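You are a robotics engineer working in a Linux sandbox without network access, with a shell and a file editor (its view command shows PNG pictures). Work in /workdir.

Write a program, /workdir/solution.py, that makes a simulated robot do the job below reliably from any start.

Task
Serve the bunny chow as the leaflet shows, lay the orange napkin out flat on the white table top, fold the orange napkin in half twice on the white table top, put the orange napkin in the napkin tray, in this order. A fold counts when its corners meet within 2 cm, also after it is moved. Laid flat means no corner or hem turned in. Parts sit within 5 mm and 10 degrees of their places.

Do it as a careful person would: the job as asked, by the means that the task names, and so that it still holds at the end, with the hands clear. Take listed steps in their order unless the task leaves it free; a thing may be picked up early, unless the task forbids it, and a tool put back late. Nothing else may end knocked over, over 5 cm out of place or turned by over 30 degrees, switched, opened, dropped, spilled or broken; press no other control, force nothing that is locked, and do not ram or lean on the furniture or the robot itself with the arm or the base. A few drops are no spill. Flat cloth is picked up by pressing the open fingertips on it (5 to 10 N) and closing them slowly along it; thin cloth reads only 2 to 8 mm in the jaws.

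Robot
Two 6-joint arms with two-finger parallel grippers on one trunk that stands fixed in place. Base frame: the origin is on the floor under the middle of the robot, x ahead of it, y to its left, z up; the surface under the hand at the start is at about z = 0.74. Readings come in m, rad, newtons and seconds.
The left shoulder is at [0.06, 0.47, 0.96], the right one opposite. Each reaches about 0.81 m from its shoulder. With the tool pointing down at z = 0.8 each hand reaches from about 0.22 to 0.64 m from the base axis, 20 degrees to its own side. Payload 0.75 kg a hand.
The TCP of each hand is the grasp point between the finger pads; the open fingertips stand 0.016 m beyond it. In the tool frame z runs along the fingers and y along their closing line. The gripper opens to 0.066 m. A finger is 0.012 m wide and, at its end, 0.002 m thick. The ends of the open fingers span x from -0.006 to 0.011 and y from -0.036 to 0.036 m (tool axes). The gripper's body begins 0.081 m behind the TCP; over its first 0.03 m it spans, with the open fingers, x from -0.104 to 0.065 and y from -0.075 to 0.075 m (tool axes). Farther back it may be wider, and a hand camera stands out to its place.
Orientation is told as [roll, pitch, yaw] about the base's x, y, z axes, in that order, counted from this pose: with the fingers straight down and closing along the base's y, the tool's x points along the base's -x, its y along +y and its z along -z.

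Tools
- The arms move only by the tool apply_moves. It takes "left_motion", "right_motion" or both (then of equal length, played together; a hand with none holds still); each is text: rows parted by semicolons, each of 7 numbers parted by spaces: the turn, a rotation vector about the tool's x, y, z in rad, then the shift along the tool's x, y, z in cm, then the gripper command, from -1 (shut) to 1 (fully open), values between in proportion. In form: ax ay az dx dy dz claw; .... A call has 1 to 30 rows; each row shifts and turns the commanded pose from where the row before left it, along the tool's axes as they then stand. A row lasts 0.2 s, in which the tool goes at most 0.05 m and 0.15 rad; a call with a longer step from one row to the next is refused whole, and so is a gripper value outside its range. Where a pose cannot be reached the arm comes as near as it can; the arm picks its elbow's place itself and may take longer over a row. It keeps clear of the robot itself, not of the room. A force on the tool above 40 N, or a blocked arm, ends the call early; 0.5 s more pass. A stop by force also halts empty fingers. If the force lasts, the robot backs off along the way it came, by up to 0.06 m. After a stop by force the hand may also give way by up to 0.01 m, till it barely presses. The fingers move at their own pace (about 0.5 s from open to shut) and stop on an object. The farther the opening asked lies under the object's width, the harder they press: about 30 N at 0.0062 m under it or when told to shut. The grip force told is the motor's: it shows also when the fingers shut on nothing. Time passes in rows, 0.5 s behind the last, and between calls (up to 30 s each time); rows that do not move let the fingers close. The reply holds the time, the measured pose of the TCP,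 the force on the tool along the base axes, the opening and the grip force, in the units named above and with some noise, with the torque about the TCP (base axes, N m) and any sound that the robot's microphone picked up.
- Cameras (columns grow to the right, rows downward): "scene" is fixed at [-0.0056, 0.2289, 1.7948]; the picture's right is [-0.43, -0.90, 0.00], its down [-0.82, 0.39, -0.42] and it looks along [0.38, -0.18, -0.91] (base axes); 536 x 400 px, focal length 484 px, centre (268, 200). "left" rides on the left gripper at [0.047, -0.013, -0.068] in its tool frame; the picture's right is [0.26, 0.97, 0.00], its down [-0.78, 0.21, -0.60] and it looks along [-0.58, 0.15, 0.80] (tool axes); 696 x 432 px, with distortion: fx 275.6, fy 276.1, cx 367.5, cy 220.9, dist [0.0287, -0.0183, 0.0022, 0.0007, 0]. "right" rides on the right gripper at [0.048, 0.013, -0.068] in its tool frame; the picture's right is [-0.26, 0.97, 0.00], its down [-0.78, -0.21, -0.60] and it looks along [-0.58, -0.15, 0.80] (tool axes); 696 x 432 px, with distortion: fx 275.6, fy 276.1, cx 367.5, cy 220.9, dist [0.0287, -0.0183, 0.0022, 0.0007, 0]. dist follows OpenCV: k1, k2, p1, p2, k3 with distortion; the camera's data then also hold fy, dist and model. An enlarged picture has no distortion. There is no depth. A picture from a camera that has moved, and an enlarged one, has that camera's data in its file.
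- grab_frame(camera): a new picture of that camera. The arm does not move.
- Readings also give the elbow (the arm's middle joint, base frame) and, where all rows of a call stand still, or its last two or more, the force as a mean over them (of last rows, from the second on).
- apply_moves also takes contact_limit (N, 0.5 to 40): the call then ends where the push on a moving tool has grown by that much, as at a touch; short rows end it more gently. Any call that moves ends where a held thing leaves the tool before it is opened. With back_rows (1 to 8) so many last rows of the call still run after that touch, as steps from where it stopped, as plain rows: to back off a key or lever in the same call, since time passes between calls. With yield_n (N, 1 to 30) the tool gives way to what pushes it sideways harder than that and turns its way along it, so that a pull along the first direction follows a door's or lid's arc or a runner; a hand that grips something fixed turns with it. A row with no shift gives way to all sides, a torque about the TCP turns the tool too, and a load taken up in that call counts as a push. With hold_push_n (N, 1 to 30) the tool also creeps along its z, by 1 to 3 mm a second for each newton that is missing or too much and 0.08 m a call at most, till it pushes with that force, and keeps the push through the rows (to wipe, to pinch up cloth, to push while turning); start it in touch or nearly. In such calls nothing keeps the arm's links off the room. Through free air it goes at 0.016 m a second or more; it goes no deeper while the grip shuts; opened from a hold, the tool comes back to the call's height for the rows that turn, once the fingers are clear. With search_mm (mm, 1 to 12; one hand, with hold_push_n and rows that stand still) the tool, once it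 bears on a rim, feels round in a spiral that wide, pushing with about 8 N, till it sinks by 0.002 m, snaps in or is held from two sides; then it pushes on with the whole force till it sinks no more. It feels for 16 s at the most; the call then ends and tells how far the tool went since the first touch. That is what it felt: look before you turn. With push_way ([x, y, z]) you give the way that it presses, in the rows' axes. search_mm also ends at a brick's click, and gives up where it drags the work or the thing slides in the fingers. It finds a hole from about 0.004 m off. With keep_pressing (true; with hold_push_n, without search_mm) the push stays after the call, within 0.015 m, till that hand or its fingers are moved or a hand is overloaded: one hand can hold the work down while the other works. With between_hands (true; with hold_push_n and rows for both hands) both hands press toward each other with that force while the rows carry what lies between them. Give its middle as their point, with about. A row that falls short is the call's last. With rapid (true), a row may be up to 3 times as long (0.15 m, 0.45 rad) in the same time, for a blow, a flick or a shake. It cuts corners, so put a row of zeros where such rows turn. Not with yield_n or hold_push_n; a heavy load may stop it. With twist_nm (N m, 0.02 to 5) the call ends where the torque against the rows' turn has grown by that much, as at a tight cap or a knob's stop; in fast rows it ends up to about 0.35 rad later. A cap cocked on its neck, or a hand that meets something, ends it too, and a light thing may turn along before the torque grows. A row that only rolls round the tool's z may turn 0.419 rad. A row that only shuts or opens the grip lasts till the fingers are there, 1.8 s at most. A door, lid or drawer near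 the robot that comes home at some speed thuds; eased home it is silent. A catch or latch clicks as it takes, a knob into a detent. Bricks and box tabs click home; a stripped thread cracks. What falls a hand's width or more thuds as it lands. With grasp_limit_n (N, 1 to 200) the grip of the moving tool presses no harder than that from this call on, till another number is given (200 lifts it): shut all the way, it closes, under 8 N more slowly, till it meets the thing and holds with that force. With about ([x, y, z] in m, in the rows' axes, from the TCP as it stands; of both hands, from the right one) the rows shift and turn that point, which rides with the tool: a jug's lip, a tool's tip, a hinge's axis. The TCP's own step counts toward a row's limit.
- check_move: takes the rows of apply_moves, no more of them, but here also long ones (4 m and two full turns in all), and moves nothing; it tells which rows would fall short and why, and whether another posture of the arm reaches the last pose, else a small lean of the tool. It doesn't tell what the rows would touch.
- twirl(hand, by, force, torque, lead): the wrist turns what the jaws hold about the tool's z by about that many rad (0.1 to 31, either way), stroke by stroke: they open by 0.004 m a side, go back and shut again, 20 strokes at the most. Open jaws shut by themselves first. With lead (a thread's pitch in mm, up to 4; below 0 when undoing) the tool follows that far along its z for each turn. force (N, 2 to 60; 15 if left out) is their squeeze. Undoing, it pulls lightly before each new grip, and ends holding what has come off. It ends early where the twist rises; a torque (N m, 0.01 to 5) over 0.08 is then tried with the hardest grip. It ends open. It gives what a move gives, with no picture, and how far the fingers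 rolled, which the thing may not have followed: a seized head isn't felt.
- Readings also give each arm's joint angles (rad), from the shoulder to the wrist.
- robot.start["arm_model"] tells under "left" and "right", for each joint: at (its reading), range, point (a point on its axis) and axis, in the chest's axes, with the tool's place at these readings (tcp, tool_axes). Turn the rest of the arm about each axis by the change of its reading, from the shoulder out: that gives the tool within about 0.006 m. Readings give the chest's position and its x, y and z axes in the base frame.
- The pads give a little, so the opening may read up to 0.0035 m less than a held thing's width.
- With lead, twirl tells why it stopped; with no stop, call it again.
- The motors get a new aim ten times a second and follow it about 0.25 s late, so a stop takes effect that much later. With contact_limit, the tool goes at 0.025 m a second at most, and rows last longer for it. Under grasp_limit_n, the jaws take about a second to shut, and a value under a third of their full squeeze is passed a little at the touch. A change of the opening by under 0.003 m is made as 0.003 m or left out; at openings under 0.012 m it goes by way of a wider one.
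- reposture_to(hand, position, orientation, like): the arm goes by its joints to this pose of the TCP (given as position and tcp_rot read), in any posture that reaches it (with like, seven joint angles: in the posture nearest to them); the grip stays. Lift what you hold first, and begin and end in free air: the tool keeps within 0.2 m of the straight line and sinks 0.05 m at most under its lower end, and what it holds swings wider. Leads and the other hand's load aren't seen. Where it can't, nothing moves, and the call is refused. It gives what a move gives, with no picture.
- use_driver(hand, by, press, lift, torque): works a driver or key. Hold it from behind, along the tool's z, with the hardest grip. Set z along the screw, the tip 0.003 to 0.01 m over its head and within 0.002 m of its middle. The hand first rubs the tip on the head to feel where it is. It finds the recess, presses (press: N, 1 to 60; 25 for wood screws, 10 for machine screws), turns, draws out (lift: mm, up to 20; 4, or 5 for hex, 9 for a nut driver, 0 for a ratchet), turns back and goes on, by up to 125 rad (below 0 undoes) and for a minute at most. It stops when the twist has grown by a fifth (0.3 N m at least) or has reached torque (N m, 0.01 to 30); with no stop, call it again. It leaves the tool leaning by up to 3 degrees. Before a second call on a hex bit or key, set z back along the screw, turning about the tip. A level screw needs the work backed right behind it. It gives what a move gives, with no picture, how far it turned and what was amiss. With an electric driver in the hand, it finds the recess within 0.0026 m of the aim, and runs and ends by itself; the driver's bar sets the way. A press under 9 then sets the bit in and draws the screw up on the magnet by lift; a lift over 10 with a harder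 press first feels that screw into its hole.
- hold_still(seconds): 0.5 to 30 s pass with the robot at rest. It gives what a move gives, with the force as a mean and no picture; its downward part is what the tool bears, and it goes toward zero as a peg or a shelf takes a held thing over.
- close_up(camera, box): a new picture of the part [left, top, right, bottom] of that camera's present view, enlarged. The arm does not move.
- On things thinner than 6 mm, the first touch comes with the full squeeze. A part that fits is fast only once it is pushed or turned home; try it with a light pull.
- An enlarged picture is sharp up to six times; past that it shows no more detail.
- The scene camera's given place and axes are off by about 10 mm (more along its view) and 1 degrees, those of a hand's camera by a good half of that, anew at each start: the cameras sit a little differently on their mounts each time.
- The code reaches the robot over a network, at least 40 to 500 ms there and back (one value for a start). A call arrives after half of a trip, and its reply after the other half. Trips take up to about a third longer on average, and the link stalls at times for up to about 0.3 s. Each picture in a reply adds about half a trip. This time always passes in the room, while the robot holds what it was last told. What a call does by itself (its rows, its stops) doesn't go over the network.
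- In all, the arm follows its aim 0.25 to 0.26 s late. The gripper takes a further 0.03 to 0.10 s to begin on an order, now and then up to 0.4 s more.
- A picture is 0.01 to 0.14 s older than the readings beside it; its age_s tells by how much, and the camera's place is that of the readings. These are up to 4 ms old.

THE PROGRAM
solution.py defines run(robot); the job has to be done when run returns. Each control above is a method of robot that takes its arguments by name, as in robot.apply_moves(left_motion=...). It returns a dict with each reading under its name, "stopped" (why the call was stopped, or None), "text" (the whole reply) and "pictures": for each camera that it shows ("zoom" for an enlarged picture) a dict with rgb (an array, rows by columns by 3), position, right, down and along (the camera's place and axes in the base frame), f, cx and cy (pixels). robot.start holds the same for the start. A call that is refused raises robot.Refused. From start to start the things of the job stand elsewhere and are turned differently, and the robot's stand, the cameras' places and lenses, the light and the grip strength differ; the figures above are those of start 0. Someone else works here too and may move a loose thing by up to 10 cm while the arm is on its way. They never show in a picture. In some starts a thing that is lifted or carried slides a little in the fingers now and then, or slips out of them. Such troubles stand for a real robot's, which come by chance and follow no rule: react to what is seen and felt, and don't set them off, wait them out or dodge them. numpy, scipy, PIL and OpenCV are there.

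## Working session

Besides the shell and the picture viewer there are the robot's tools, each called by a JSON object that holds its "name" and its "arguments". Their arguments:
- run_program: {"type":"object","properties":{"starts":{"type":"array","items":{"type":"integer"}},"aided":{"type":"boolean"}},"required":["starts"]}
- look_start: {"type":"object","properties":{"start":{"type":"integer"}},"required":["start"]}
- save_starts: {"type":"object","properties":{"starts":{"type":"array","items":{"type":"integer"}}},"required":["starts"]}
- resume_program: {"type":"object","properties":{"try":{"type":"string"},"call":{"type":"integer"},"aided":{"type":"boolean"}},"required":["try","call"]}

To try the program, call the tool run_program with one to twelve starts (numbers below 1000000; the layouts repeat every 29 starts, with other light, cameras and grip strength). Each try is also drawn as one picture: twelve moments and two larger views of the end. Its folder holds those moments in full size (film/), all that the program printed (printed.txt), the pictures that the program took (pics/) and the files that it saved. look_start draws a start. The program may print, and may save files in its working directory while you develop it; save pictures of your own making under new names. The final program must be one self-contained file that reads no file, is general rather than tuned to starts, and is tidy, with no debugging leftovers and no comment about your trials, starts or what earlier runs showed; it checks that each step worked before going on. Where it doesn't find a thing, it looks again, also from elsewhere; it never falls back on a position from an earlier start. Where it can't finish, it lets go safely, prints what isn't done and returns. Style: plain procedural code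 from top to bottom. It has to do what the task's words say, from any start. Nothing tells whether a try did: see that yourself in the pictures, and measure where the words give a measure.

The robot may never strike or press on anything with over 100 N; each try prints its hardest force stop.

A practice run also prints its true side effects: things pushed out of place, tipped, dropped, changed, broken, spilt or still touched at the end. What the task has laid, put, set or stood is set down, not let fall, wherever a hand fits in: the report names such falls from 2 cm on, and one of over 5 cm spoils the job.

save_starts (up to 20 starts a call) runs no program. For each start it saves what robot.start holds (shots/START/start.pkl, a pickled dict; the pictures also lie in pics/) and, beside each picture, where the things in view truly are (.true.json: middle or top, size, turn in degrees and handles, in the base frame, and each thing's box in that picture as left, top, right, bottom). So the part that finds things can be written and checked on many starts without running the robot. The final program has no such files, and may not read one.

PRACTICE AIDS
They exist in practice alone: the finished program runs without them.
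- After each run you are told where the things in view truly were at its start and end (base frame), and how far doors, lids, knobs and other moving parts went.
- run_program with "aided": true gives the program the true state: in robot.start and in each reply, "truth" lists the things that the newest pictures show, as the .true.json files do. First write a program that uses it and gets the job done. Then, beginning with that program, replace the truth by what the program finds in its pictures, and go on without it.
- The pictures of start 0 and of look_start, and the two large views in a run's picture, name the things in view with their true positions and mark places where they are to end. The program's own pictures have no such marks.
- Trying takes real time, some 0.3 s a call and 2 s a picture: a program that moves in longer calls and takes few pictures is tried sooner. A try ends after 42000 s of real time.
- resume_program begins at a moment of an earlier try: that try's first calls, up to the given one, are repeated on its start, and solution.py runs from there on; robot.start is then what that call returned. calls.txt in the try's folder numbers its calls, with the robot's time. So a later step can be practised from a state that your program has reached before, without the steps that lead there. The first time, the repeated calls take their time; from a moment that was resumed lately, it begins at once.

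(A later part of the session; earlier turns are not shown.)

```bash
cd /workdir; cat src/p7_napkin.py
```

```text
# ---------------------------------------------------------------- seeing the napkin

def cloth_map(views, middle, radius, step):
    """A grid of points on the table, and how much each looks like the napkin; NaN where it is not seen."""
    points = at_height(grid(middle - radius, middle + radius, step), TABLE + 0.002)
    like = from_above(views, [likeness(view, "cloth") for view in views], points)
    for name in ("board", "tray"):
        like[distance_to(name, points)[0] < 0.004] = 0.0
    return points[..., :2], like


def find_corners(views, middle, radius, step=0.002):
    """Square corners of the cloth that lie flat on the table, as rows of [x, y, the way inward, score]."""
    half = int(0.04 / step)
    points, like = cloth_map(views, middle, radius + half * step, step)
    like, points = np.nan_to_num(like, nan=0.5), points[half:-half, half:-half]
    offsets, angles, scores = grid((-half * step,) * 2, ((half + 0.5) * step,) * 2, step), np.arange(0, 2 * np.pi, 0.08), []
    for angle in angles:
        u, v = offsets @ way(angle - np.pi / 4), offsets @ way(angle + np.pi / 4)
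        zones = [(like, (np.minimum(u, v) > 0.001) & (np.maximum(u, v) < 0.009))]
        for across, along in ((u, v), (v, u)):
            zones += [(image, (np.abs(across - side) < 0.002) & (np.abs(along - 0.018) < 0.018)) for image, side in ((like, 0.003), (1 - like, -0.003))]
        scores.append(np.prod([cv2.matchTemplate(image, (zone / zone.sum()).astype(np.float32), cv2.TM_CCORR) for image, zone in zones], 0))
    best, inward = np.max(scores, 0), angles[np.argmax(scores, 0)]
    peaks = (best == ndimage.maximum_filter(best, half)) & (best > 0.3)
    return np.c_[points[peaks], inward[peaks], best[peaks]][np.argsort(-best[peaks])]


def see_napkin():
    """Look down on the napkin until all of its outline has been seen.  Gives the pictures, or None."""
    for shift in (None, 0.03, -0.04):
        if shift or JOB["cloth"] is None:
            for hand in HANDS:
                travel(hand, overview_poses(hand, (shift or 0.0) * SIDE[hand])[0])
            JOB["cloth"] = find_cloth(overview(HANDS, shift or 0.0), (0.15, -0.4), (0.8, 0.7))
        if JOB["cloth"] is None:
            continue
        middle = (JOB["cloth"].min(0) + JOB["cloth"].max(0)) / 2
        views, targets = [], [middle + [0.06, -0.03], middle + [-0.06, 0.0]]
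        while targets and len(views) < 5:
            views.append(look_at("left", targets.pop(), 0.35))
            JOB["cloth"] = find_cloth(views, middle - 0.3, middle + 0.3, 0.002)
            if JOB["cloth"] is not None and not targets:
                around = JOB["cloth"] + 0.012 * unit(JOB["cloth"] - JOB["cloth"].mean(0))
                hidden = np.isnan(from_above(views, [likeness(view, "table") for view in views], at_height(around[None], TABLE))[0])
                targets = [around[hidden][hidden.sum() // 2]] if hidden.sum() > 2 else []
        if JOB["cloth"] is not None:
            return views
    return None


DIAGONAL = 0.416


def cloth_box():
    """The middle and the turn of the smallest rectangle around the napkin."""
    middle, _, degrees = cv2.minAreaRect((JOB["cloth"] * 1000).astype(np.float32))
    return np.r_[np.array(middle) / 1000, wrap(np.radians(degrees), np.pi / 2)]


def cloth_share():
    """The share of its full area that the napkin covers."""
    return cv2.contourArea((JOB["cloth"] * 1000).astype(np.float32)) / (1000 * NAPKIN) ** 2


def spread_corners(views):
    """The corners of the spread napkin: far left, near left, near right, far right.
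    For one that is turned in, the middle of the fold stands in with a score of 0."""
    box = cloth_box()
    found, corners = find_corners(views, box[:2], 0.24), []
    for outward in box[2] + np.pi / 4 + np.arange(4) * np.pi / 2:
        out, aside = own_frame(np.r_[box[:2], outward], JOB["cloth"]).T
        tip = JOB["cloth"][out.argmax()]
        near = found[(length(found[:, :2] - tip) < 0.016) & (np.abs(wrap(found[:, 2] - outward - np.pi)) < 0.5)]
        corners.append(near[0] if len(near) else np.r_[JOB["cloth"][(out - 0.25 * np.abs(aside)).argmax()], outward + np.pi, 0.0])
    return np.array(corners)


def side_lengths(corners):
    return np.sort(length(corners[:, :2] - np.roll(corners[:, :2], 1, 0)))


def blunt_corners():
    """Where the napkin's outline juts out, as rows like those of find_corners: a corner may be turned in there."""
    hull = cv2.approxPolyDP(cv2.convexHull((JOB["cloth"] * 1000).astype(np.float32)), 11, True)[:, 0] / 1000
    inward = unit(np.roll(hull, 1, 0) - hull) + unit(np.roll(hull, -1, 0) - hull)
    return np.c_[hull, heading(inward), 0.1 * length(inward)][length(inward) > 0.7]


def heap_corners(views):
    """The true corners that show on the crumpled napkin, and the blunt ones between them."""
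    found = find_corners(views, JOB["cloth"].mean(0), 0.24)[:8]
    return np.vstack([found, *(corner for corner in blunt_corners() if (length(found[:, :2] - corner[:2]) > 0.03).all())])


def choose_corners(views, lifts):
    """The corners to lift the napkin by, for each hand, and whether they end its far (1) or near (-1) hem.
    The more lifts were in vain, the more is left to chance, and now and then one hand shakes the napkin out."""
    spread = cloth_share() > 0.6
    found = spread_corners(views) if spread else heap_corners(views)
    merit = found[:, 3] + found[:, 0] * (0.4 if spread else 5 / (1 + lifts ** 2)) + JOB["dice"].normal(0, 0.05 * min(lifts, 5), len(found))
    print('   found', found.round(2).tolist())  #D
    pairs = [(merit[i] + merit[j] + 6 * min(length(a - b), 0.24) + a[1] - b[1], i, j) for i, a in enumerate(found[:, :2])
             for j, b in enumerate(found[:, :2]) if 0.13 < length(a - b) < NAPKIN + 0.02 and a[1] - b[1] > 0.3 * length(a - b)]
    if not pairs or (lifts % 4 == 3 and not spread):
        corner = found[merit.argmax()]
        return {"left" if corner[1] > JOB["spot"][1] - 0.05 else "right": corner}, 1
    left, right = found[list(max(pairs)[1:])]
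    aside = own_frame(np.r_[left[:2], heading(right[:2] - left[:2])], JOB["cloth"].mean(0))[1]
    return {"left": left, "right": right}, 1 if aside < 0 else -1


# ---------------------------------------------------------------- handling the napkin

PINCH = 0.036
LEAN = -0.45
# The way of a hand that lets the napkin hang and draws it down: how far ahead of the napkin's place it is, and its height.
HANGING = np.array([(-0.11, 0.31), (-0.163, 0.29), (-0.078, 0.188), (0.022, 0.104), (0.128, 0.05), (0.122, 0.02)])


def cloth_pose(hand, point, height, yaw, opening=0.0, lean=0.0):
    """The pose nearest to this lean that reaches this point with this yaw, and its cost.  For a pinch, the fingertips are level."""
    angles = combinations(np.arange(-0.9, 0.91, 0.075) if opening < PINCH / 2 else [0.0], np.arange(-0.9, 0.91, 0.075), [yaw])
    poses = unwound(hand, np.c_[np.tile(at_height(point, TABLE + height), (len(angles), 1)), angles])
    cost = awkwardness(hand, poses, np.full(len(poses), opening), ["heap"]) + (angles[:, :2] - [0, lean]) ** 2 @ [4 + 800 * opening, 4]
    return poses[cost.argmin()], cost.min()


def holds(hands):
    return all(gap(hand) > 0.001 for hand in hands)


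def close_along(openings):
    """Close the fingers slowly to these openings while the hands creep, which keeps them closing evenly against the cloth."""
    rows = int(max(gap(hand) - opening for hand, opening in openings.items()) / 0.006) + 1
    return play({hand: [np.r_[raised(ARM[hand]["goal"], 0.0001 * step), gap(hand) + (opening - gap(hand)) * step / rows]
                        for step in range(1, rows + 1)] for hand, opening in openings.items()})


def gather(poses, openings, rests):
    """Press the open fingertips on the cloth and close them along it to the openings that are to remain: a ridge rises between them."""
    for hand in poses:
        ARM[hand]["opening"] = openings[hand]
    glide({hand: raised(pose, 0.04) for hand, pose in poses.items()}, pace=0.015, grasp_limit_n=200)
    lower(poses, [0.022, 0.01, 0.003])
    for _ in range(3):
        press(poses, 7.0, 0.012)
        print('   touch', *[(str(((where(h) - poses[h]) * 1e3).round()[:3].astype(int)) + ' %.0fN %.0f' % (push_felt(h), gap(h) * 1e3)) for h in poses], end='')  #D
        if close_along(rests) or all(gap(hand) < rest + 0.004 for hand, rest in rests.items()):
            break
    print(' loose', [round(gap(h) * 1e3) for h in poses], end='')  #D


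def shut(hands):
    """Shut the fingers on the ridge between them.  True if all hands hold it."""
    if max(map(gap, hands)) > 0.017:
        close_along(dict.fromkeys(hands, 0.013))
    for _ in range(3):
        play({hand: [np.r_[raised(ARM[hand]["goal"], 0.0001), 0.0]] for hand in hands})
        if all(JOB["reply"][hand + "_grasp_force"] > 15 or gap(hand) < 0.004 for hand in hands):
            break
    print(' gap', [(gap(h), round(JOB['reply'][h + '_grasp_force'])) for h in hands], _, [round((where(h)[2] - TABLE) * 1e3) for h in hands])  #D
    return holds(hands)


def lift_off(hands, height=0.07):
    glide({hand: raised(where(hand), height) for hand in hands}, pace=0.015)
    for hand in hands:
        renew_aim(hand)


def smooth_down(poses, shift=(0.0, 0.0)):
    """Set the pinched cloth down, and stroke the pinch flat with the fingers, which open as the hands go on by this shift."""
    lower(poses, [0.014, 0.003])
    press(poses, 4.0, 0.012)
    steps = np.linspace(0.3, 1, 8)[:, None]
    play({hand: np.r_[ARM[hand]["goal"], 0.0] + steps * np.r_[shift, 0, 0, 0, 0, PINCH + 0.01] for hand in poses})
    lift_off(poses)


def hover(poses):
    """Bring the open hands over these poses; a hand that has none goes out of the way."""
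    for hand in HANDS:
        if hand not in poses:
            park(hand)
    for hand in sorted(poses, key=lambda hand: abs(ARM[hand]["goal"][1])):
        travel(hand, raised(backed(poses[hand], 0.06), 0.02), OPENING, skip=["heap"])


def closer_corner(hand, corner):
    """A corner as this hand's own camera shows it; the corner as given if only cloth is seen there, else None."""
    view = look(hand)
    found = find_corners([view], corner[:2], 0.02)
    if len(found) and found[0, 3] > 0.45 and abs(wrap(found[0, 2] - corner[2])) < 0.5:
        print('   corner', hand, (found[0] - corner).round(3))  #D
        return found[0]
    like = np.nan_to_num(cloth_map([view], corner[:2] + 0.03 * way(corner[2]), 0.01, 0.002)[1], nan=1.0).mean()
    print('   no corner', hand, like, found[:1])  #D
    return corner if like > 0.5 else None


def corner_pose(hand, corner, facing):
    """The pose and cost of a pinch at this corner whose ridge runs about along the hem to the other hand."""
    hem, side = corner[2] + np.array([1, -1]) * facing * SIDE[hand] * np.pi / 4
    plans = []
    for twist in np.arange(-0.6, 0.61, 0.15):
        inset = np.array([0.013, 0.005]) + PINCH / 2 * np.abs([np.sin(twist), np.cos(twist)])
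        pose, cost = cloth_pose(hand, corner[:2] + inset @ way(np.array([hem, side])), 0.0, hem + twist, PINCH, LEAN)
        plans.append((pose, cost + 4 * abs(twist)))
    return min(plans, key=lambda plan: plan[1])


def slide(route, opening=0.0):
    """Press the fingertips on the cloth at the first of these poses and slide it along the table through the others."""
    hover(route[0])
    glide({hand: raised(pose, 0.04) for hand, pose in route[0].items()}, pace=0.015, opening=opening)
    lower(route[0], [0.022, 0.012, 0.004])
    for poses in route[1:]:
        press(poses, 4.0, 0.012)
        glide({hand: raised(pose, 0.003) for hand, pose in poses.items()}, pace=0.01, fine=True)
    lift_off(route[0])


def stroke(start, shift):
    """Draw this point of the cloth along the table, with the hand that reaches it best."""
    plans = []
    for hand in HANDS:
        yaw = bearing(hand, start + shift / 2)
        (first, first_cost), (last, last_cost) = (cloth_pose(hand, point, 0.0, yaw) for point in (start, start + shift))
        plans.append((first_cost + last_cost, hand, first, last))
    cost, hand, first, last = min(plans, key=lambda plan: plan[0])
    print('   stroke', hand, round(cost, 1), first[:2], shift)  #D
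    if cost < 100:
        slide([{hand: first}, {hand: last}])


def outward_stroke(hand, corner, inward, pull):
    """The first and last pose of a fingertip that draws this corner outward, from as near to it as the hand reaches."""
    plans = []
    for inset, twist in combinations([0.016, 0.04, 0.07, 0.1], [-0.8, 0.0, 0.8]):
        last, cost = cloth_pose(hand, corner + (inset - pull) * inward, 0.0, bearing(hand, corner) + twist)
        first = last + np.r_[pull * inward, 0, 0, 0, 0]
        plans.append((cost + strain(hand, first) + 150 * inset, first, last))
    print('   pull', hand, round(min(p[0] for p in plans), 1), round(pull, 3))  #D
    return min(plans, key=lambda plan: plan[0])[1:]


def tighten(corners, diagonal, rather):
    """Draw the ridges out of the napkin: two fingertips pull the ends of its slacker diagonal apart; of two alike, rather this one."""
    slacks = diagonal - length(corners[:2, :2] - corners[2:, :2])
    first = (slacks + 0.012 * (corners[:2, 3] * corners[2:, 3] == 0) + 0.008 * (np.arange(2) == rather)).argmax()
    ends, pull = corners[[first, first + 2]], np.clip(slacks[first] / 2 + 0.004, 0.008, 0.028)
    across = ends[1, :2] - ends[0, :2]
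    strokes = {hand: outward_stroke(hand, end[:2], SIDE[hand] * unit(across), pull) for hand, end in zip(HANDS, ends)}
    slide([{hand: strokes[hand][step] for hand in HANDS} for step in (0, 1)])


def work_place(yaw):
    """Where the napkin is to lie for both hands to reach it, turned so."""
    return np.r_[JOB["spot"][0], min(JOB["spot"][1], 0.0) if yaw else JOB["spot"][1], yaw]


def is_astray(yaw):
    """True if the napkin lies too far from its place, or too much askew."""
    off = cloth_box() - work_place(yaw)
    return length(off[:2]) > 0.05 or abs(wrap(off[2], np.pi / 2)) > 0.25


def shift_napkin(yaw, new_yaw):
    """Slide the napkin to its place and turn it from about one yaw to another, with a fingertip of each hand."""
    places = np.linspace(cloth_box() + [0.0, 0.0, yaw], work_place(new_yaw), 7 if new_yaw != yaw else 4)
    slide([{hand: cloth_pose(hand, laid([0.0, SIDE[hand] * 0.12], place), 0.0, place[2] + np.pi / 2)[0] for hand in HANDS} for place in places])
    JOB["cloth"] = places[-1, :2] + circle(0.1)


def poses_over_spot(hands, ahead, aside, height, opening=0.0):
    """These hands, leaning outward, so far ahead of the middle of the napkin's place and each so far to its own side."""
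    return {hand: cloth_pose(hand, JOB["spot"] + [ahead, SIDE[hand] * aside], height, -SIDE[hand] * np.pi / 2, opening, LEAN)[0] for hand in hands}


def hands_span():
    return length(where("left")[:2] - where("right")[:2])


def hang_taut(ahead, height):
    """Lift the napkin and part the hands until the hem between them holds them back.  Gives the span at which it is just taut."""
    start = min(0.22, hands_span())
    glide(poses_over_spot(HANDS, ahead, start / 2, height), pace=0.02)
    for span in np.arange(start + 0.008, 0.33, 0.008):
        if not holds(HANDS):
            break
        creep(poses_over_spot(HANDS, ahead, span / 2, height))
        if span - hands_span() > 0.0035:
            break
    return hands_span() - 0.004


def hang_and_lay(hands, facing):
    """Let the napkin hang free from the corners in hand and draw it down onto its place:
    by two corners along a side, by one along the diagonal."""
    span = hang_taut(HANGING[0][0] * facing, HANGING[0][1]) if len(hands) == 2 else None
    print('   span', span, [gap(h) for h in HANDS]); nap()  #D
    hands = [hand for hand in hands if holds([hand])]
    for hand in HANDS:
        if hand not in hands:
            park(hand)
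    if not hands:
        JOB["cloth"] = None
        return
    ahead, height = HANGING.T
    steps = np.c_[ahead * facing, np.full(len(ahead), span / 2), height] if len(hands) == 2 else np.c_[ahead, ahead, 1.3 * height]
    route = [poses_over_spot(hands, *step) for step in steps]
    glide({hand: [poses[hand] for poses in route[:-1]] for hand in hands}, pace=0.02)
    glide(route[-1], pace=0.01)
    nap()  #D
    smooth_down(poses_over_spot(hands, *steps[-1, :2], 0.0, PINCH / 3), (0.023 * np.sign(steps[-1, 0]), 0.0))
    JOB["cloth"] = JOB["spot"] + circle(0.1)


def take_corners(corners, facing):
    """Pinch these corners, each with its hand, and lift them a little.  True if all are still held."""
    hover({hand: corner_pose(hand, corner, facing)[0] for hand, corner in corners.items()})
    seen = {hand: closer_corner(hand, corner) for hand, corner in corners.items()}
    if any(corner is None for corner in seen.values()):
        return False
    poses = {hand: corner_pose(hand, corner, facing)[0] for hand, corner in seen.items()}
    print('   take', poses)  #D
    gather(poses, dict.fromkeys(poses, PINCH), dict.fromkeys(poses, 0.013))
    if shut(poses):
        glide({hand: raised(where(hand), 0.09) for hand in poses}, pace=0.015)
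        print('   tested', [gap(h) for h in poses])  #D
        if holds(poses):
            return True
    smooth_down(poses)
    return False


def lay_flat():
    """Spread the napkin on its place.  Gives the pictures in which it is seen to lie flat there, or None."""
    pulls = lifts = 0
    while lifts < 16:
        views = see_napkin()
        if views is None:
            return None
        corners, share = spread_corners(views), cloth_share()
        slack = max(DIAGONAL - length(corners[:2, :2] - corners[2:, :2]).min(), 0.293 - side_lengths(corners)[0])
        nap('LAY share %.3f slack %.0f %s' % (share, slack * 1e3, corners[:, 3].round(2))); topmap('lay', views, cloth_box()[:2], marks=corners[:, :2])  #D
        if share > 0.75 and pulls < 5 and is_astray(0.0):
            pulls += 1
            shift_napkin(0.0, 0.0)
        elif corners[:, 3].min() > 0 and share > 0.935 - 0.007 * pulls and slack < 0.01 + 0.002 * pulls:
            return views
        elif share > 0.75 + 0.04 * min(pulls, 3) and pulls < 5:
            pulls += 1
            tighten(corners, DIAGONAL, pulls % 2)
        else:
            (corners, facing), pulls, lifts = choose_corners(views, lifts), 0, lifts + 1
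            print('   pair', facing, {h: c.round(3) for h, c in corners.items()})  #D
            cost, hand = max((corner_pose(hand, corner, facing)[1], hand) for hand, corner in corners.items())
            if cost > 3:
                start = corners[hand][:2] + 0.02 * way(corners[hand][2])
                stroke(start, np.clip(JOB["spot"] + [0.05 * facing, SIDE[hand] * 0.12] - start, -0.08, 0.08))
            elif take_corners(corners, facing):
                hang_and_lay(list(corners), facing)
    return None
```

```bash
cd /workdir; cat src/p8_fold.py src/p9_run.py; cat e66.py
```

```text
# ---------------------------------------------------------------- folding

# The napkin is pinched along its middle and lifted, so that its halves hang together; then it is laid down, crease first.
# The way down: how far the fingertips have gone on, their height, and the hand's tilt.
LAYING = np.array([(0.0, 0.162, 0.15), (0.006, 0.148, 0.18), (0.045, 0.133, 0.25), (0.075, 0.108, 0.33),
                   (0.11, 0.075, 0.45), (0.15, 0.03, 0.6), (0.18, 0.012, 0.65)])
ENTERING = np.array([(-0.132, 0.03, 0.4), (-0.118, 0.065, 0.35), (-0.08, 0.08, 0.35), (0.0, 0.062, 0.45), (0.04, 0.042, 0.55), (0.062, 0.026, 0.6)])
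LEAVING = np.array([(0.016, 0.02, -0.08), (0.018, 0.06, -0.35)])
TRAY_LEVEL = 0.011
# The woven stripes: their spacing, and how far the first two lie from the narrow and from the wide margin's hem.
STRIPE = 0.0339
MARGINS = (0.007, 0.016, 0.041, 0.05)
RIDGE = 0.044
V = dict(cycles=3, lean2=0.17, tilt2=0.52, insets1=(0.018, 0.018), insets2=(0.012, 0.018), regrip=(0.034, 0.5, 0.008), span=0.046, first=False)


def tipped(pose, forward, angle):
    """This pose, with the hand leaning over in this direction."""
    angles = Rotation.from_matrix(spin(angle * np.r_[-forward[1], forward[0], 0.0]) @ attitude(pose) @ DOWN).as_euler("xyz")
    return np.r_[pose[:3], pose[3:] + wrap(angles - pose[3:])]


def route_of(grip, forward, steps):
    """The poses of a hand that goes from this grip through these steps of [ahead, height, tilt]."""
    return np.array([tipped(grip + np.r_[ahead * forward, height, 0, 0, 0], forward, tilt) for ahead, height, tilt in steps])


def route_cost(hand, route, skip=()):
    return awkwardness(hand, np.array(route), np.full(len(route), 0.024), ["heap", *skip]).sum()


def stripe_offsets(views):
    """How far the middle of the spread napkin lies from its middle stripe, ahead and to the left: it is towards the wider margin."""
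    corners, offsets = spread_corners(views)[:, :2], []
    paleness = [np.where(view["free"], -view["hue"][..., 1], np.nan) for view in views]
    for sides in ([[0, 3], [1, 2]], [[0, 1], [3, 2]]):
        hems = np.linspace(corners[sides][:, 0], corners[sides][:, 1], 60)
        hems = JOB["cloth"][length(hems[..., None, :] - JOB["cloth"]).argmin(-1)]
        inward = unit(hems[:, ::-1] - hems)
        pale = [np.nanmean(from_above(views, paleness, at_height(hems + inset * inward, TABLE + 0.002)), 0) for inset in MARGINS]
        wide = (pale[1] + pale[3] - pale[0] - pale[2]) @ [1, -1]
        print('   stripes', (pale[1] + pale[3] - pale[0] - pale[2]).round(2), end='')  #D
        offsets.append(np.sign(wide) * (MARGINS[1] - MARGINS[0]) / 2)
    return offsets


def middle_of_side(views, hand, side, offset):
    """Measure the side of the napkin that this hand is to take, given as [x, y, direction].  Gives it anew, at the hem beside
    the middle of the cloth on top, and the length of cloth that a ridge has already taken up there; None if it is not there."""
    along, inward = np.arange(-0.095, 0.0955, 0.001), np.arange(-0.025, 0.065, 0.001)
    points = at_height(laid(combinations(along, -SIDE[hand] * inward), side), TABLE + 0.002).reshape(len(along), -1, 3)
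    like = from_above(views, [likeness(view, "cloth") for view in views], points)
    flanks = like[np.abs(np.abs(along) - 0.03) < 0.012]
    if np.isnan(flanks).all(0).any():
        return np.r_[side[:3], 0.0]
    hem = inward[0] + 0.001 * (1 - np.nanmean(flanks, 0)).sum()
    if abs(hem) > 0.022:
        return None
    paleness = from_above(views, [-view["hue"][..., 1] for view in views], points)
    paleness = np.where(like > 0.5, paleness, np.nan)[:, (inward > hem + 0.006) & (inward < hem + 0.036)]
    paleness = ndimage.gaussian_filter1d(np.nan_to_num(paleness - np.nanmean(paleness)).mean(1), 2.0)
    guesses = combinations(np.arange(-0.02, 0.0205, 0.001), np.arange(0.0, 0.032, 0.002))
    stripes = guesses[:, :1] - offset + STRIPE * np.arange(-2, 3) - guesses[:, 1:] / 2 * np.sign(np.arange(-2, 3))
    scores = np.interp(stripes, along, paleness) @ [0.5, 1, 0.7, 1, 0.5] - 10 * np.abs(guesses[:, 0])
    ahead, taken = guesses[scores.argmax()]
    print('   middle', hand, 'ahead %.0f taken %.0f hem %.0f score %.2f' % (ahead * 1e3, taken * 1e3, hem * 1e3, scores.max()))  #D
    return np.r_[laid([ahead, -SIDE[hand] * hem], side), side[2], taken]


def lay_down(routes, forward):
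    """Draw the hanging napkin down along these routes, let go of its crease and slip the fingers off it."""
    glide({hand: route[:2] for hand, route in routes.items()}, pace=0.015)
    stack('   hang'); snap('hang', at=np.mean([where(h)[:3] for h in routes], 0) - [0, 0, .07], rad=.2)  #D
    glide({hand: route[2:-3] for hand, route in routes.items()}, pace=0.015)
    glide({hand: route[-3:] for hand, route in routes.items()}, pace=0.012)
    stack('   low %s %s' % ([round((where(h)[2] - TABLE) * 1e3) for h in routes], [gap(h) for h in routes]))  #D
    set_opening(routes, 0.02, 2)
    glide({hand: route_of(route[-1], forward, LEAVING) for hand, route in routes.items()}, pace=0.012)
    for hand in routes:
        renew_aim(hand)
    stack('   off')  #D
    JOB["cloth"] = np.mean([route[-1, :2] for route in routes.values()], 0) - 0.055 * forward + circle(0.1)


def ridge_pose(hand, point, yaw, layers):
    """A hand, leaning outward, with its fingers closing along this direction.  Over the narrow strip its long side is turned outward."""
    facing, lean = (1, -0.15) if layers == 1 else (-1, V['lean2'])
    return unwound(hand, [*point, TABLE, 0.0, lean, yaw - facing * SIDE[hand] * np.pi / 2])


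def ridge_grips(sides, layers):
    """The poses in which the hands pinch a ridge that runs between the middles of these sides."""
    yaw, insets = heading(sides["left"][:2] - sides["right"][:2]) - np.pi / 2, V['insets%d' % layers]
    return {hand: ridge_pose(hand, laid([0.0, -SIDE[hand] * inset], sides[hand]), yaw, layers) for hand, inset in zip(HANDS, insets)}


def pinch(grips, sides, spans):
    """Gather so much cloth into a ridge at these grips, ease off the table and shut the fingers.  True if all hands hold it."""
    gather(grips, {hand: max(spans[hand] - sides[hand][3], 0.022) for hand in grips}, {hand: 0.014 + (spans[hand] - RIDGE) / 2 for hand in grips})
    creep({hand: raised(where(hand), 0.002) for hand in grips})
    return shut(grips)


def take_middles(views, sides, layers):
    """Pinch the napkin at the middles of these sides.  Gives the grips, and whether they hold.
    Where two hems lie a little askew on each other, the pinch is widened so as to take both."""
    offset, spans = JOB["offsets"][layers - 1], dict.fromkeys(HANDS, RIDGE)
    top = middle_of_side(views, "right", sides["right"], offset)
    lag = np.clip(own_frame(sides["right"], top)[0] - 0.001, -0.004, 0.004) if layers == 2 and top is not None else 0.0
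    hover(ridge_grips(sides, layers))
    ends('start')  #D
    seen = {hand: middle_of_side([look(hand)], hand, sides[hand], offset) for hand in HANDS}
    if any(side is None for side in seen.values()):
        return None, False
    if layers == 2:
        spans["right"] = V['span'] + 2 * abs(lag)
    if layers == 2 and V['first']:
        crease = {"left": ridge_grips(seen, layers)["left"]}
        if not pinch(crease, seen, spans):
            return crease, False
        ends('left')  #D
        seen["right"] = middle_of_side([look("right")], "right", seen["right"], offset)
        seen["right"][3] /= 2
    seen["right"][:2] -= lag * way(seen["right"][2])
    grips = ridge_grips(seen, layers)
    print('   lag %.0f' % (lag * 1e3), spans)  #D
    return grips, pinch({"right": grips["right"]} if layers == 2 and V['first'] else grips, seen, spans)


def reach_of_ends(hand, yaw):
    """How far behind and ahead of this hand the ends of the napkin lie on the table."""
    view, place = look(hand), np.r_[where(hand)[:2], yaw]
    along, outward = np.arange(0.06, 0.16, 0.001), np.arange(-0.03, 0.012, 0.002)
    points = at_height(laid(combinations(np.r_[-along, along], SIDE[hand] * outward), place), TABLE + 0.002).reshape(2 * len(along), -1, 3)
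    like = np.nan_to_num(from_above([view], [likeness(view, "cloth")], points)).reshape(2, len(along), -1)
    return np.percentile(((like > 0.5) * along[:, None]).max(1), 80, axis=1)


def lifts_evenly(grips):
    """Lift the pinched napkin a little.  True if all its layers are drawn in alike from both ends."""
    starts = {hand: np.r_[where(hand)[:2], grips[hand][2:]] for hand in HANDS}
    for height in (0.035, 0.045):
        creep({hand: raised(starts[hand], height) for hand in HANDS}, pace=0.012)
    yaw = heading(starts["left"][:2] - starts["right"][:2]) - np.pi / 2
    JOB['tag'] = 'lifted'  #D
    reaches = np.array([reach_of_ends(hand, yaw) for hand in HANDS])
    JOB['tag'] = None; return judge(reaches, yaw)  #D
    return holds(HANDS) and np.ptp(reaches) < 0.016


def fold(views, layers):
    """Both hands take the middles of the sides of the napkin that these pictures show, lift it, and lay it down towards the robot.
    False if it did not come up evenly; it is then set down again."""
    corners = spread_corners(views)
    sides = {hand: np.r_[(near + far) / 2, heading(far - near)] for hand, (near, far) in zip(HANDS, corners[[[1, 0], [2, 3]], :2])}
    stack('FOLD %d' % layers, -way(sides['left'][2]))  #D
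    grips, held = take_middles(views, sides, layers)
    ends('pinched')  #D
    if not held or not lifts_evenly(grips):
        if grips:
            smooth_down(grips)
        return False
    span, routes = hands_span() + 0.002, {}
    hang = np.array([np.clip(JOB["spot"][0] + 0.15, 0.515, 0.53), np.clip(corners[:, 1].mean(), -0.02, JOB["spot"][1])])
    steps = LAYING * [1, 1, 1 if layers == 1 else V['tilt2']]
    for hand in HANDS:
        over = ridge_pose(hand, hang + [0.0, SIDE[hand] * span / 2], 0.0, layers)
        routes[hand] = np.vstack([raised(np.r_[where(hand)[:2], grips[hand][2:]], steps[0, 1]), route_of(over, way(np.pi), steps)])
    print('   cost', [round(route_cost(h, [grips[h], *routes[h]])) for h in routes], *[g.round(2) for g in grips.values()])  #D
    lay_down(routes, way(np.pi))
    return True


def smooth_strip():
    """Draw the once folded napkin straight.  Gives the pictures in which it is seen to lie flat on its place, or None."""
    for pulls in range(6):
        views = see_napkin()
        if views is None or not 0.3 < cloth_share() < 0.6:
            return None
        corners = spread_corners(views)
        stack('STRIP share %.3f %s %s' % (cloth_share(), corners[:, 3].round(2), (side_lengths(corners) * 1e3).round())); topmap('strip', views, cloth_box()[:2], marks=corners[:, :2])  #D
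        if is_astray(-np.pi / 2):
            shift_napkin(-np.pi / 2, -np.pi / 2)
        elif side_lengths(corners)[2] > 0.286 - 0.002 * pulls:
            return views
        else:
            tighten(corners, 0.328, pulls % 2)
    return None


def lies_in_layers(layers):
    """Look at the napkin.  Gives its corners if it lies as a clean rectangle of so many layers, else None."""
    views = see_napkin()
    if views is None:
        return None
    corners = spread_corners(views)
    excess = side_lengths(corners) - NAPKIN / np.repeat([min(layers, 2), max(layers / 2, 1)], 2)
    nap('L%d share %.3f %s %s' % (layers, cloth_share(), corners[:, 3].round(2), (excess * 1e3).round())); topmap('L%d' % layers, views, cloth_box()[:2], marks=corners[:, :2])  #D
    return corners if excess.min() > -0.03 and excess.max() < 0.016 and 0.88 < layers * cloth_share() < 1.08 else None


def carry_route(crease, across):
    """The grip on the middle of a crease, given as [x, y, the way out], and the route from there into the tray."""
    opening, tilt, inset = V['regrip']
    grip = unwound("left", [*laid([-inset, 0.0], crease), TABLE, 0.0, 0.0, crease[2] + across])
    entry = crease[2] + wrap(PLACE["tray"][2] - crease[2], np.pi / 2)
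    route = route_of(np.r_[PLACE["tray"][:2], grip[2:5], grip[5] + entry - crease[2]], way(entry), ENTERING)
    route[:2, :2] += np.outer([1.0, 0.7], grip[:2] - route[0, :2])
    return np.vstack([raised(tipped(grip, way(crease[2]), tilt), opening / 2 * np.sin(tilt)), route])


def plan_entry(start):
    """Where the napkin that lies here is to lie beside the tray, and how the hand is turned against its crease."""
    plans = []
    for entry, across in combinations(PLACE["tray"][2] + np.arange(4) * np.pi / 2, [-np.pi / 2, np.pi / 2]):
        place = np.r_[PLACE["tray"][:2] - 0.235 * way(entry), start[2] + wrap(entry - start[2])]
        route = carry_route(np.r_[laid([0.074, 0.0], place), entry], across)
        cost = route_cost("left", route, ["tray"]) + 100 * (np.abs(route[:, 5] - bearing("left", route)).max() > 2.8)
        cost += 100 * (laid(rounded(0.074, 0.074, 0.0), place)[:, 0].min() < JOB["edge"] + 0.01) + 100 * (np.sin(entry) < 0.25)
        plans.append((cost + 20 * length(place[:2] - start[:2]), place, across))
    print('   carry costs', [round(p[0]) for p in plans], PLACE['tray'])  #D
    return min(plans, key=lambda plan: plan[0])[1:]


def slide_folded(start, end):
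    """Under the left hand's open fingertips, turn the folded napkin and slide it to this place."""
    turned = np.r_[start[:2] - max(own_frame(end, start[:2])[0], 0.0) * way(end[2]), end[2]]
    places = np.vstack([np.linspace(start, turned, 5), np.linspace(turned, end, int(length(end[:2] - turned[:2]) / 0.04) + 2)[1:]])
    plans = []
    for twist, aside in combinations(np.arange(4) * np.pi / 2, [0.0, -0.025]):
        poses = [cloth_pose("left", laid([-0.005, aside], place), 0.004, place[2] + twist, OPENING) for place in places]
        wound = np.abs(np.diff([pose[5] for pose, _ in poses])).max() > 1.5
        plans.append((sum(cost for _, cost in poses) + 1000 * wound - 40 * aside, [{"left": pose} for pose, _ in poses]))
    print('   slide costs', [round(p[0]) for p in plans], start, end)  #D
    slide(min(plans, key=lambda plan: plan[0])[1], OPENING)
    JOB["cloth"] = end[:2] + circle(0.07)


def see_crease(facing):
    """Look at the folded napkin.  Gives the middle of the edge that faces about this way as [x, y, the way out], or None."""
    views = see_napkin()
    if views is None:
        return None
    box = cloth_box()
    box[2] = facing + wrap(box[2] - facing, np.pi / 2)
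    ahead, aside = own_frame(box, JOB["cloth"]).T
    middle = (aside[ahead > 0.03].min() + aside[ahead > 0.03].max()) / 2
    rel('BESIDE'); topmap('beside', views, box[:2], .16)  #D
    return np.r_[laid([ahead[np.abs(aside - middle) < 0.02].max(), middle], box), box[2]]


def see_in_tray():
    """Look into the tray.  Gives the outline of the napkin there, or None."""
    views = [look_at("left", PLACE["tray"][:2] + [ahead, 0.0], 0.33) for ahead in (0.02, -0.06)]
    measure(views[1], "tray", 0.0)
    points = at_height(grid(PLACE["tray"][:2] - 0.18, PLACE["tray"][:2] + 0.18, 0.002), TABLE + TRAY_LEVEL)
    JOB["cloth"] = largest_piece(np.nan_to_num(from_above(views, [likeness(view, "cloth on wood") for view in views], points)) > 0.5, points)
    topmap('tray', views, PLACE['tray'], .16, marks=[] if JOB['cloth'] is None else JOB['cloth'][::15]); rel('TRAY')  #D
    return JOB["cloth"]


def square_in_tray():
    """Slide the napkin under two fingertips until it lies within the tray's rim.  True once it is seen to."""
    for tries_left in (3, 2, 1, 0):
        if see_in_tray() is None:
            return False
        box, reach = cloth_box(), np.abs(own_frame(PLACE["tray"], JOB["cloth"])).max()
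        print('   in tray', own_frame(PLACE['tray'], box[:2]).round(3), np.degrees(wrap(PLACE["tray"][2] - box[2], np.pi / 2)).round(), reach.round(3))  #D
        if reach < 0.092 or not tries_left:
            return reach < 0.1
        start = np.r_[at_height(box, TABLE + TRAY_LEVEL), 0.0, 0.0, 0.0]
        end = np.r_[at_height(PLACE["tray"], TABLE + TRAY_LEVEL), 0.0, 0.0, wrap(PLACE["tray"][2] - box[2], np.pi / 2)]
        slide([{"left": pose} for pose in np.linspace(start, end, 3)], OPENING)


def put_in_tray():
    """Slide the folded napkin to the tray's side, take it by its last crease and draw it in over the rim."""
    hand, start = "left", cloth_box() + [0.0, 0.0, np.pi]
    measure(look_at(hand, PLACE["tray"], 0.3), "tray", 0.14)
    place, across = plan_entry(start)
    for _ in range(4):
        if length(start[:2] - place[:2]) > 0.02 or abs(wrap(start[2] - place[2])) > 0.25:
            slide_folded(start, place)
        crease = see_crease(place[2])
        if crease is None:
            return False
        start = np.r_[laid([-0.074, 0.0], crease), crease[2]]
        print('   beside', ((start - place) * 1e3).round()); checkpoint('beside')  #D
        if length(start[:2] - place[:2]) > 0.02:
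            continue
        grip, *route = carry_route(crease, across)
        hover({hand: grip})
        glide({hand: raised(grip, 0.04)}, pace=0.015, opening=V['regrip'][0])
        lower({hand: grip}, [0.022, 0.01, 0.003])
        press([hand], 3.0, 0.006)
        stack('   astride'); snap('astride', 'left')  #D
        if shut([hand]):
            stack('   gripped'); snap('gripped', 'left')  #D
            lay_down({hand: np.array(route)}, way(place[2]))
            return square_in_tray()
        lift_off([hand])
    return False


# ---------------------------------------------------------------- the job

NAPKIN_STEPS = ("napkin laid flat", "first fold", "second fold", "napkin in the tray")


def serve_all():
    """Look over the table and put the parts on the board in the leaflet's order.  True if all sit there."""
    views = survey(0.0) or survey(0.03) or survey(-0.04)
    if not views:
        return False
    find_things(views[:6])
    JOB["home"] = PLACE["board"].copy()
    if not all(name in PLACE or look_for(name) for name in SEATS):
        return False
    draw_out_board()
    for name in SEATS:
        JOB['tag'] = name  #D
        if not serve(name):
            return False
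        JOB["done"].append(name)
    checkpoint('served')  #D
    return True


def fold_once():
    """Spread the napkin and fold it in half.  True once it is seen to lie so."""
    for _ in range(4):
        views = lay_flat()
        if views is None:
            return False
        JOB["done"].append("napkin laid flat")
        JOB["offsets"] = stripe_offsets(views)
        checkpoint('flat')  #D
        if fold(views, 1):
            return lies_in_layers(2) is not None
    return False


def fold_again():
    """Turn the once folded napkin a quarter round, its crease to the left, and fold it in half.  True once it is seen to lie so."""
    shift_napkin(0.0, -np.pi / 2)
    for _ in range(6):
        views = smooth_strip()
        if views is None:
            return False
        checkpoint('turned')  #D
        if fold(views, 2):
            return lies_in_layers(4) is not None
    return False


def fold_twice():
    JOB["done"] = list(SEATS)
    if not fold_once():
        return False
    JOB["done"].append("first fold")
    return fold_again()


def do_napkin():
    JOB["spot"] = napkin_spot()
    print('NAPKIN spot', JOB['spot'], JOB['edge'], PLACE.get('leaflet'), PLACE['tray'])  #D
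    make_room()
    checkpoint('room')  #D
    if any(fold_twice() for _ in range(V['cycles'])):
        JOB["done"].append("second fold")
        checkpoint('f2')  #D
        if put_in_tray():
            JOB["done"].append("napkin in the tray")
        checkpoint('tray')  #D
    if slide_board(JOB["home"]):
        JOB["done"].append("board back in its place")


def clear_hands():
    """Set down whatever a hand still holds, and take both hands out of the way."""
    for hand in HANDS:
        if ARM[hand]["opening"] == 0 and holds([hand]):
            pose = where(hand)
            glide({hand: raised(pose, TABLE + 0.005 - pose[2])}, pace=0.01, contact_limit=12)
            let_go(hand, gap(hand) + 0.012)
    for hand in HANDS:
        park(hand)


def run(robot):
    begin(robot)
    JOB["dice"] = np.random.default_rng(0)
    try:
        for hand in HANDS:
            renew_aim(hand)
        if serve_all():
            do_napkin()
    except (robot.Refused, ValueError) as trouble:
        import traceback; say(traceback.format_exc())  #D
        print("Stopped:", trouble)
    clear_hands()
    missing = [step for step in (*SEATS, *NAPKIN_STEPS, "board back in its place") if step not in JOB["done"]]
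    if missing:
        print("Not done:", ", ".join(missing))
_lil=lies_in_layers
def extra_views(layers):
    b=cloth_box()
    JOB['tag']='extra%d'%layers
    if layers==4:
        for h,off,d in (('left',(.03,-.03),.2),('right',(.05,-.05),.2)):
            v=look_at(h,b[:2]+off,d)
    JOB['tag']=None
def lies_in_layers(layers):
    global spread_corners
    sc=spread_corners;got=[]
    def keep(v): got.append(sc(v));return got[-1]
    spread_corners=keep;JOB['tag']='L%d'%layers
    try: r=_lil(layers)
    finally: spread_corners=sc;JOB['tag']=None
    C=np.array(truth('orange napkin')['own_corners']);D=length(C[:,None]-C[None])
    bad=D.max() if layers==4 else np.sort(D,1)[:,1].max()
    print('   CHECK',layers,'ok' if r is not None else 'BAD','true %d'%round(bad*1e3))
    if got: extra_views(layers)
    if layers==4: rel('F2')
    return got[-1] if got and bad<(.03 if layers==4 else .025) else None
_ck=checkpoint
def checkpoint(tag):
    n=_DEV.setdefault('cks',{});n[tag]=n.get(tag,0)+1;_ck(tag if n[tag]==1 else '%s%d'%(tag,n[tag]))
def ends(tag):
    n=truth('orange napkin');C=np.array(n['own_corners']);d,lf,Q=_DEV['stack']
    if len(Q)<3: return
    o=[Q[0][1],Q[0][0],Q[2][0],Q[1][0]]
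    if tag=='start': _DEV['C0']=C;return
    D=(C-_DEV['C0'])*1e3;a=-D[o,:2]@d;b=-D[o,:2]@lf
    print('  ',tag,'U %.0f L %.0f shift %.0f/%.0f y %.0f,%.0f'%(a[0]-a[2],a[1]-a[3],(a[0]+a[2])/2,(a[1]+a[3])/2,b[0],b[2]),'top',round(n['top_z']*1e3-740))
_tm=take_middles
def START(): return int(_os.getcwd().split('start')[-1])
VARS=dict(A=dict(first=True,span=.046),B=dict(first=False,span=.046),C=dict(first=False,span=.050))
MINATT=2
def take_middles(views,sides,layers):
    if layers==2:
        k=_DEV['att']=_DEV.get('att',0)+1
        name=list(VARS)[(START()+k)%len(VARS)]
        V.update(VARS[name]);print('VARIANT',name,k)
    return _tm(views,sides,layers)
def judge(reaches,yaw):
    C=np.array(truth('orange napkin')['own_corners']);d,lf,Q=_DEV['stack']
    if len(Q)==3:
        o=[Q[0][1],Q[2][0],Q[0][0],Q[1][0]];r=own_frame(np.r_[where('right')[:2],yaw],C[o])*1e3;r[::2,0]*=-1
        ok=abs(r[0,0]-r[1,0])<14 and abs(r[2,0]-r[3,0])<18 and np.abs(r[:2,0]-r[2:,0]).max()<14
    else:
        o=[Q[1][1],Q[1][0],Q[0][1],Q[0][0]];r=np.vstack([own_frame(np.r_[where(h)[:2],yaw],C[o[2*i:2*i+2]]) for i,h in enumerate(HANDS)])*1e3;r[::2,0]*=-1
        ok=abs(r[0,0]-r[1,0])<14 and abs(r[2,0]-r[3,0])<14
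    print('LIFTED',len(Q)-1,'seen',(reaches*1e3).round().astype(int).tolist(),'true',r[:,0].round().astype(int),r[:,1].round().astype(int),'h',[round((where(h)[2]-TABLE)*1e3) for h in HANDS],[gap(h) for h in HANDS],ok)
    return ok and holds(HANDS) and (len(Q)==2 or _DEV['att']>=MINATT)
_run=run
def run(robot):
    try: _run(robot)
    finally:
        print('END',JOB['done'],JOB['reply']['time'])
        for n in JOB['done'][:6]: seat_truth(n)
        dump()
V['cycles']=2
```

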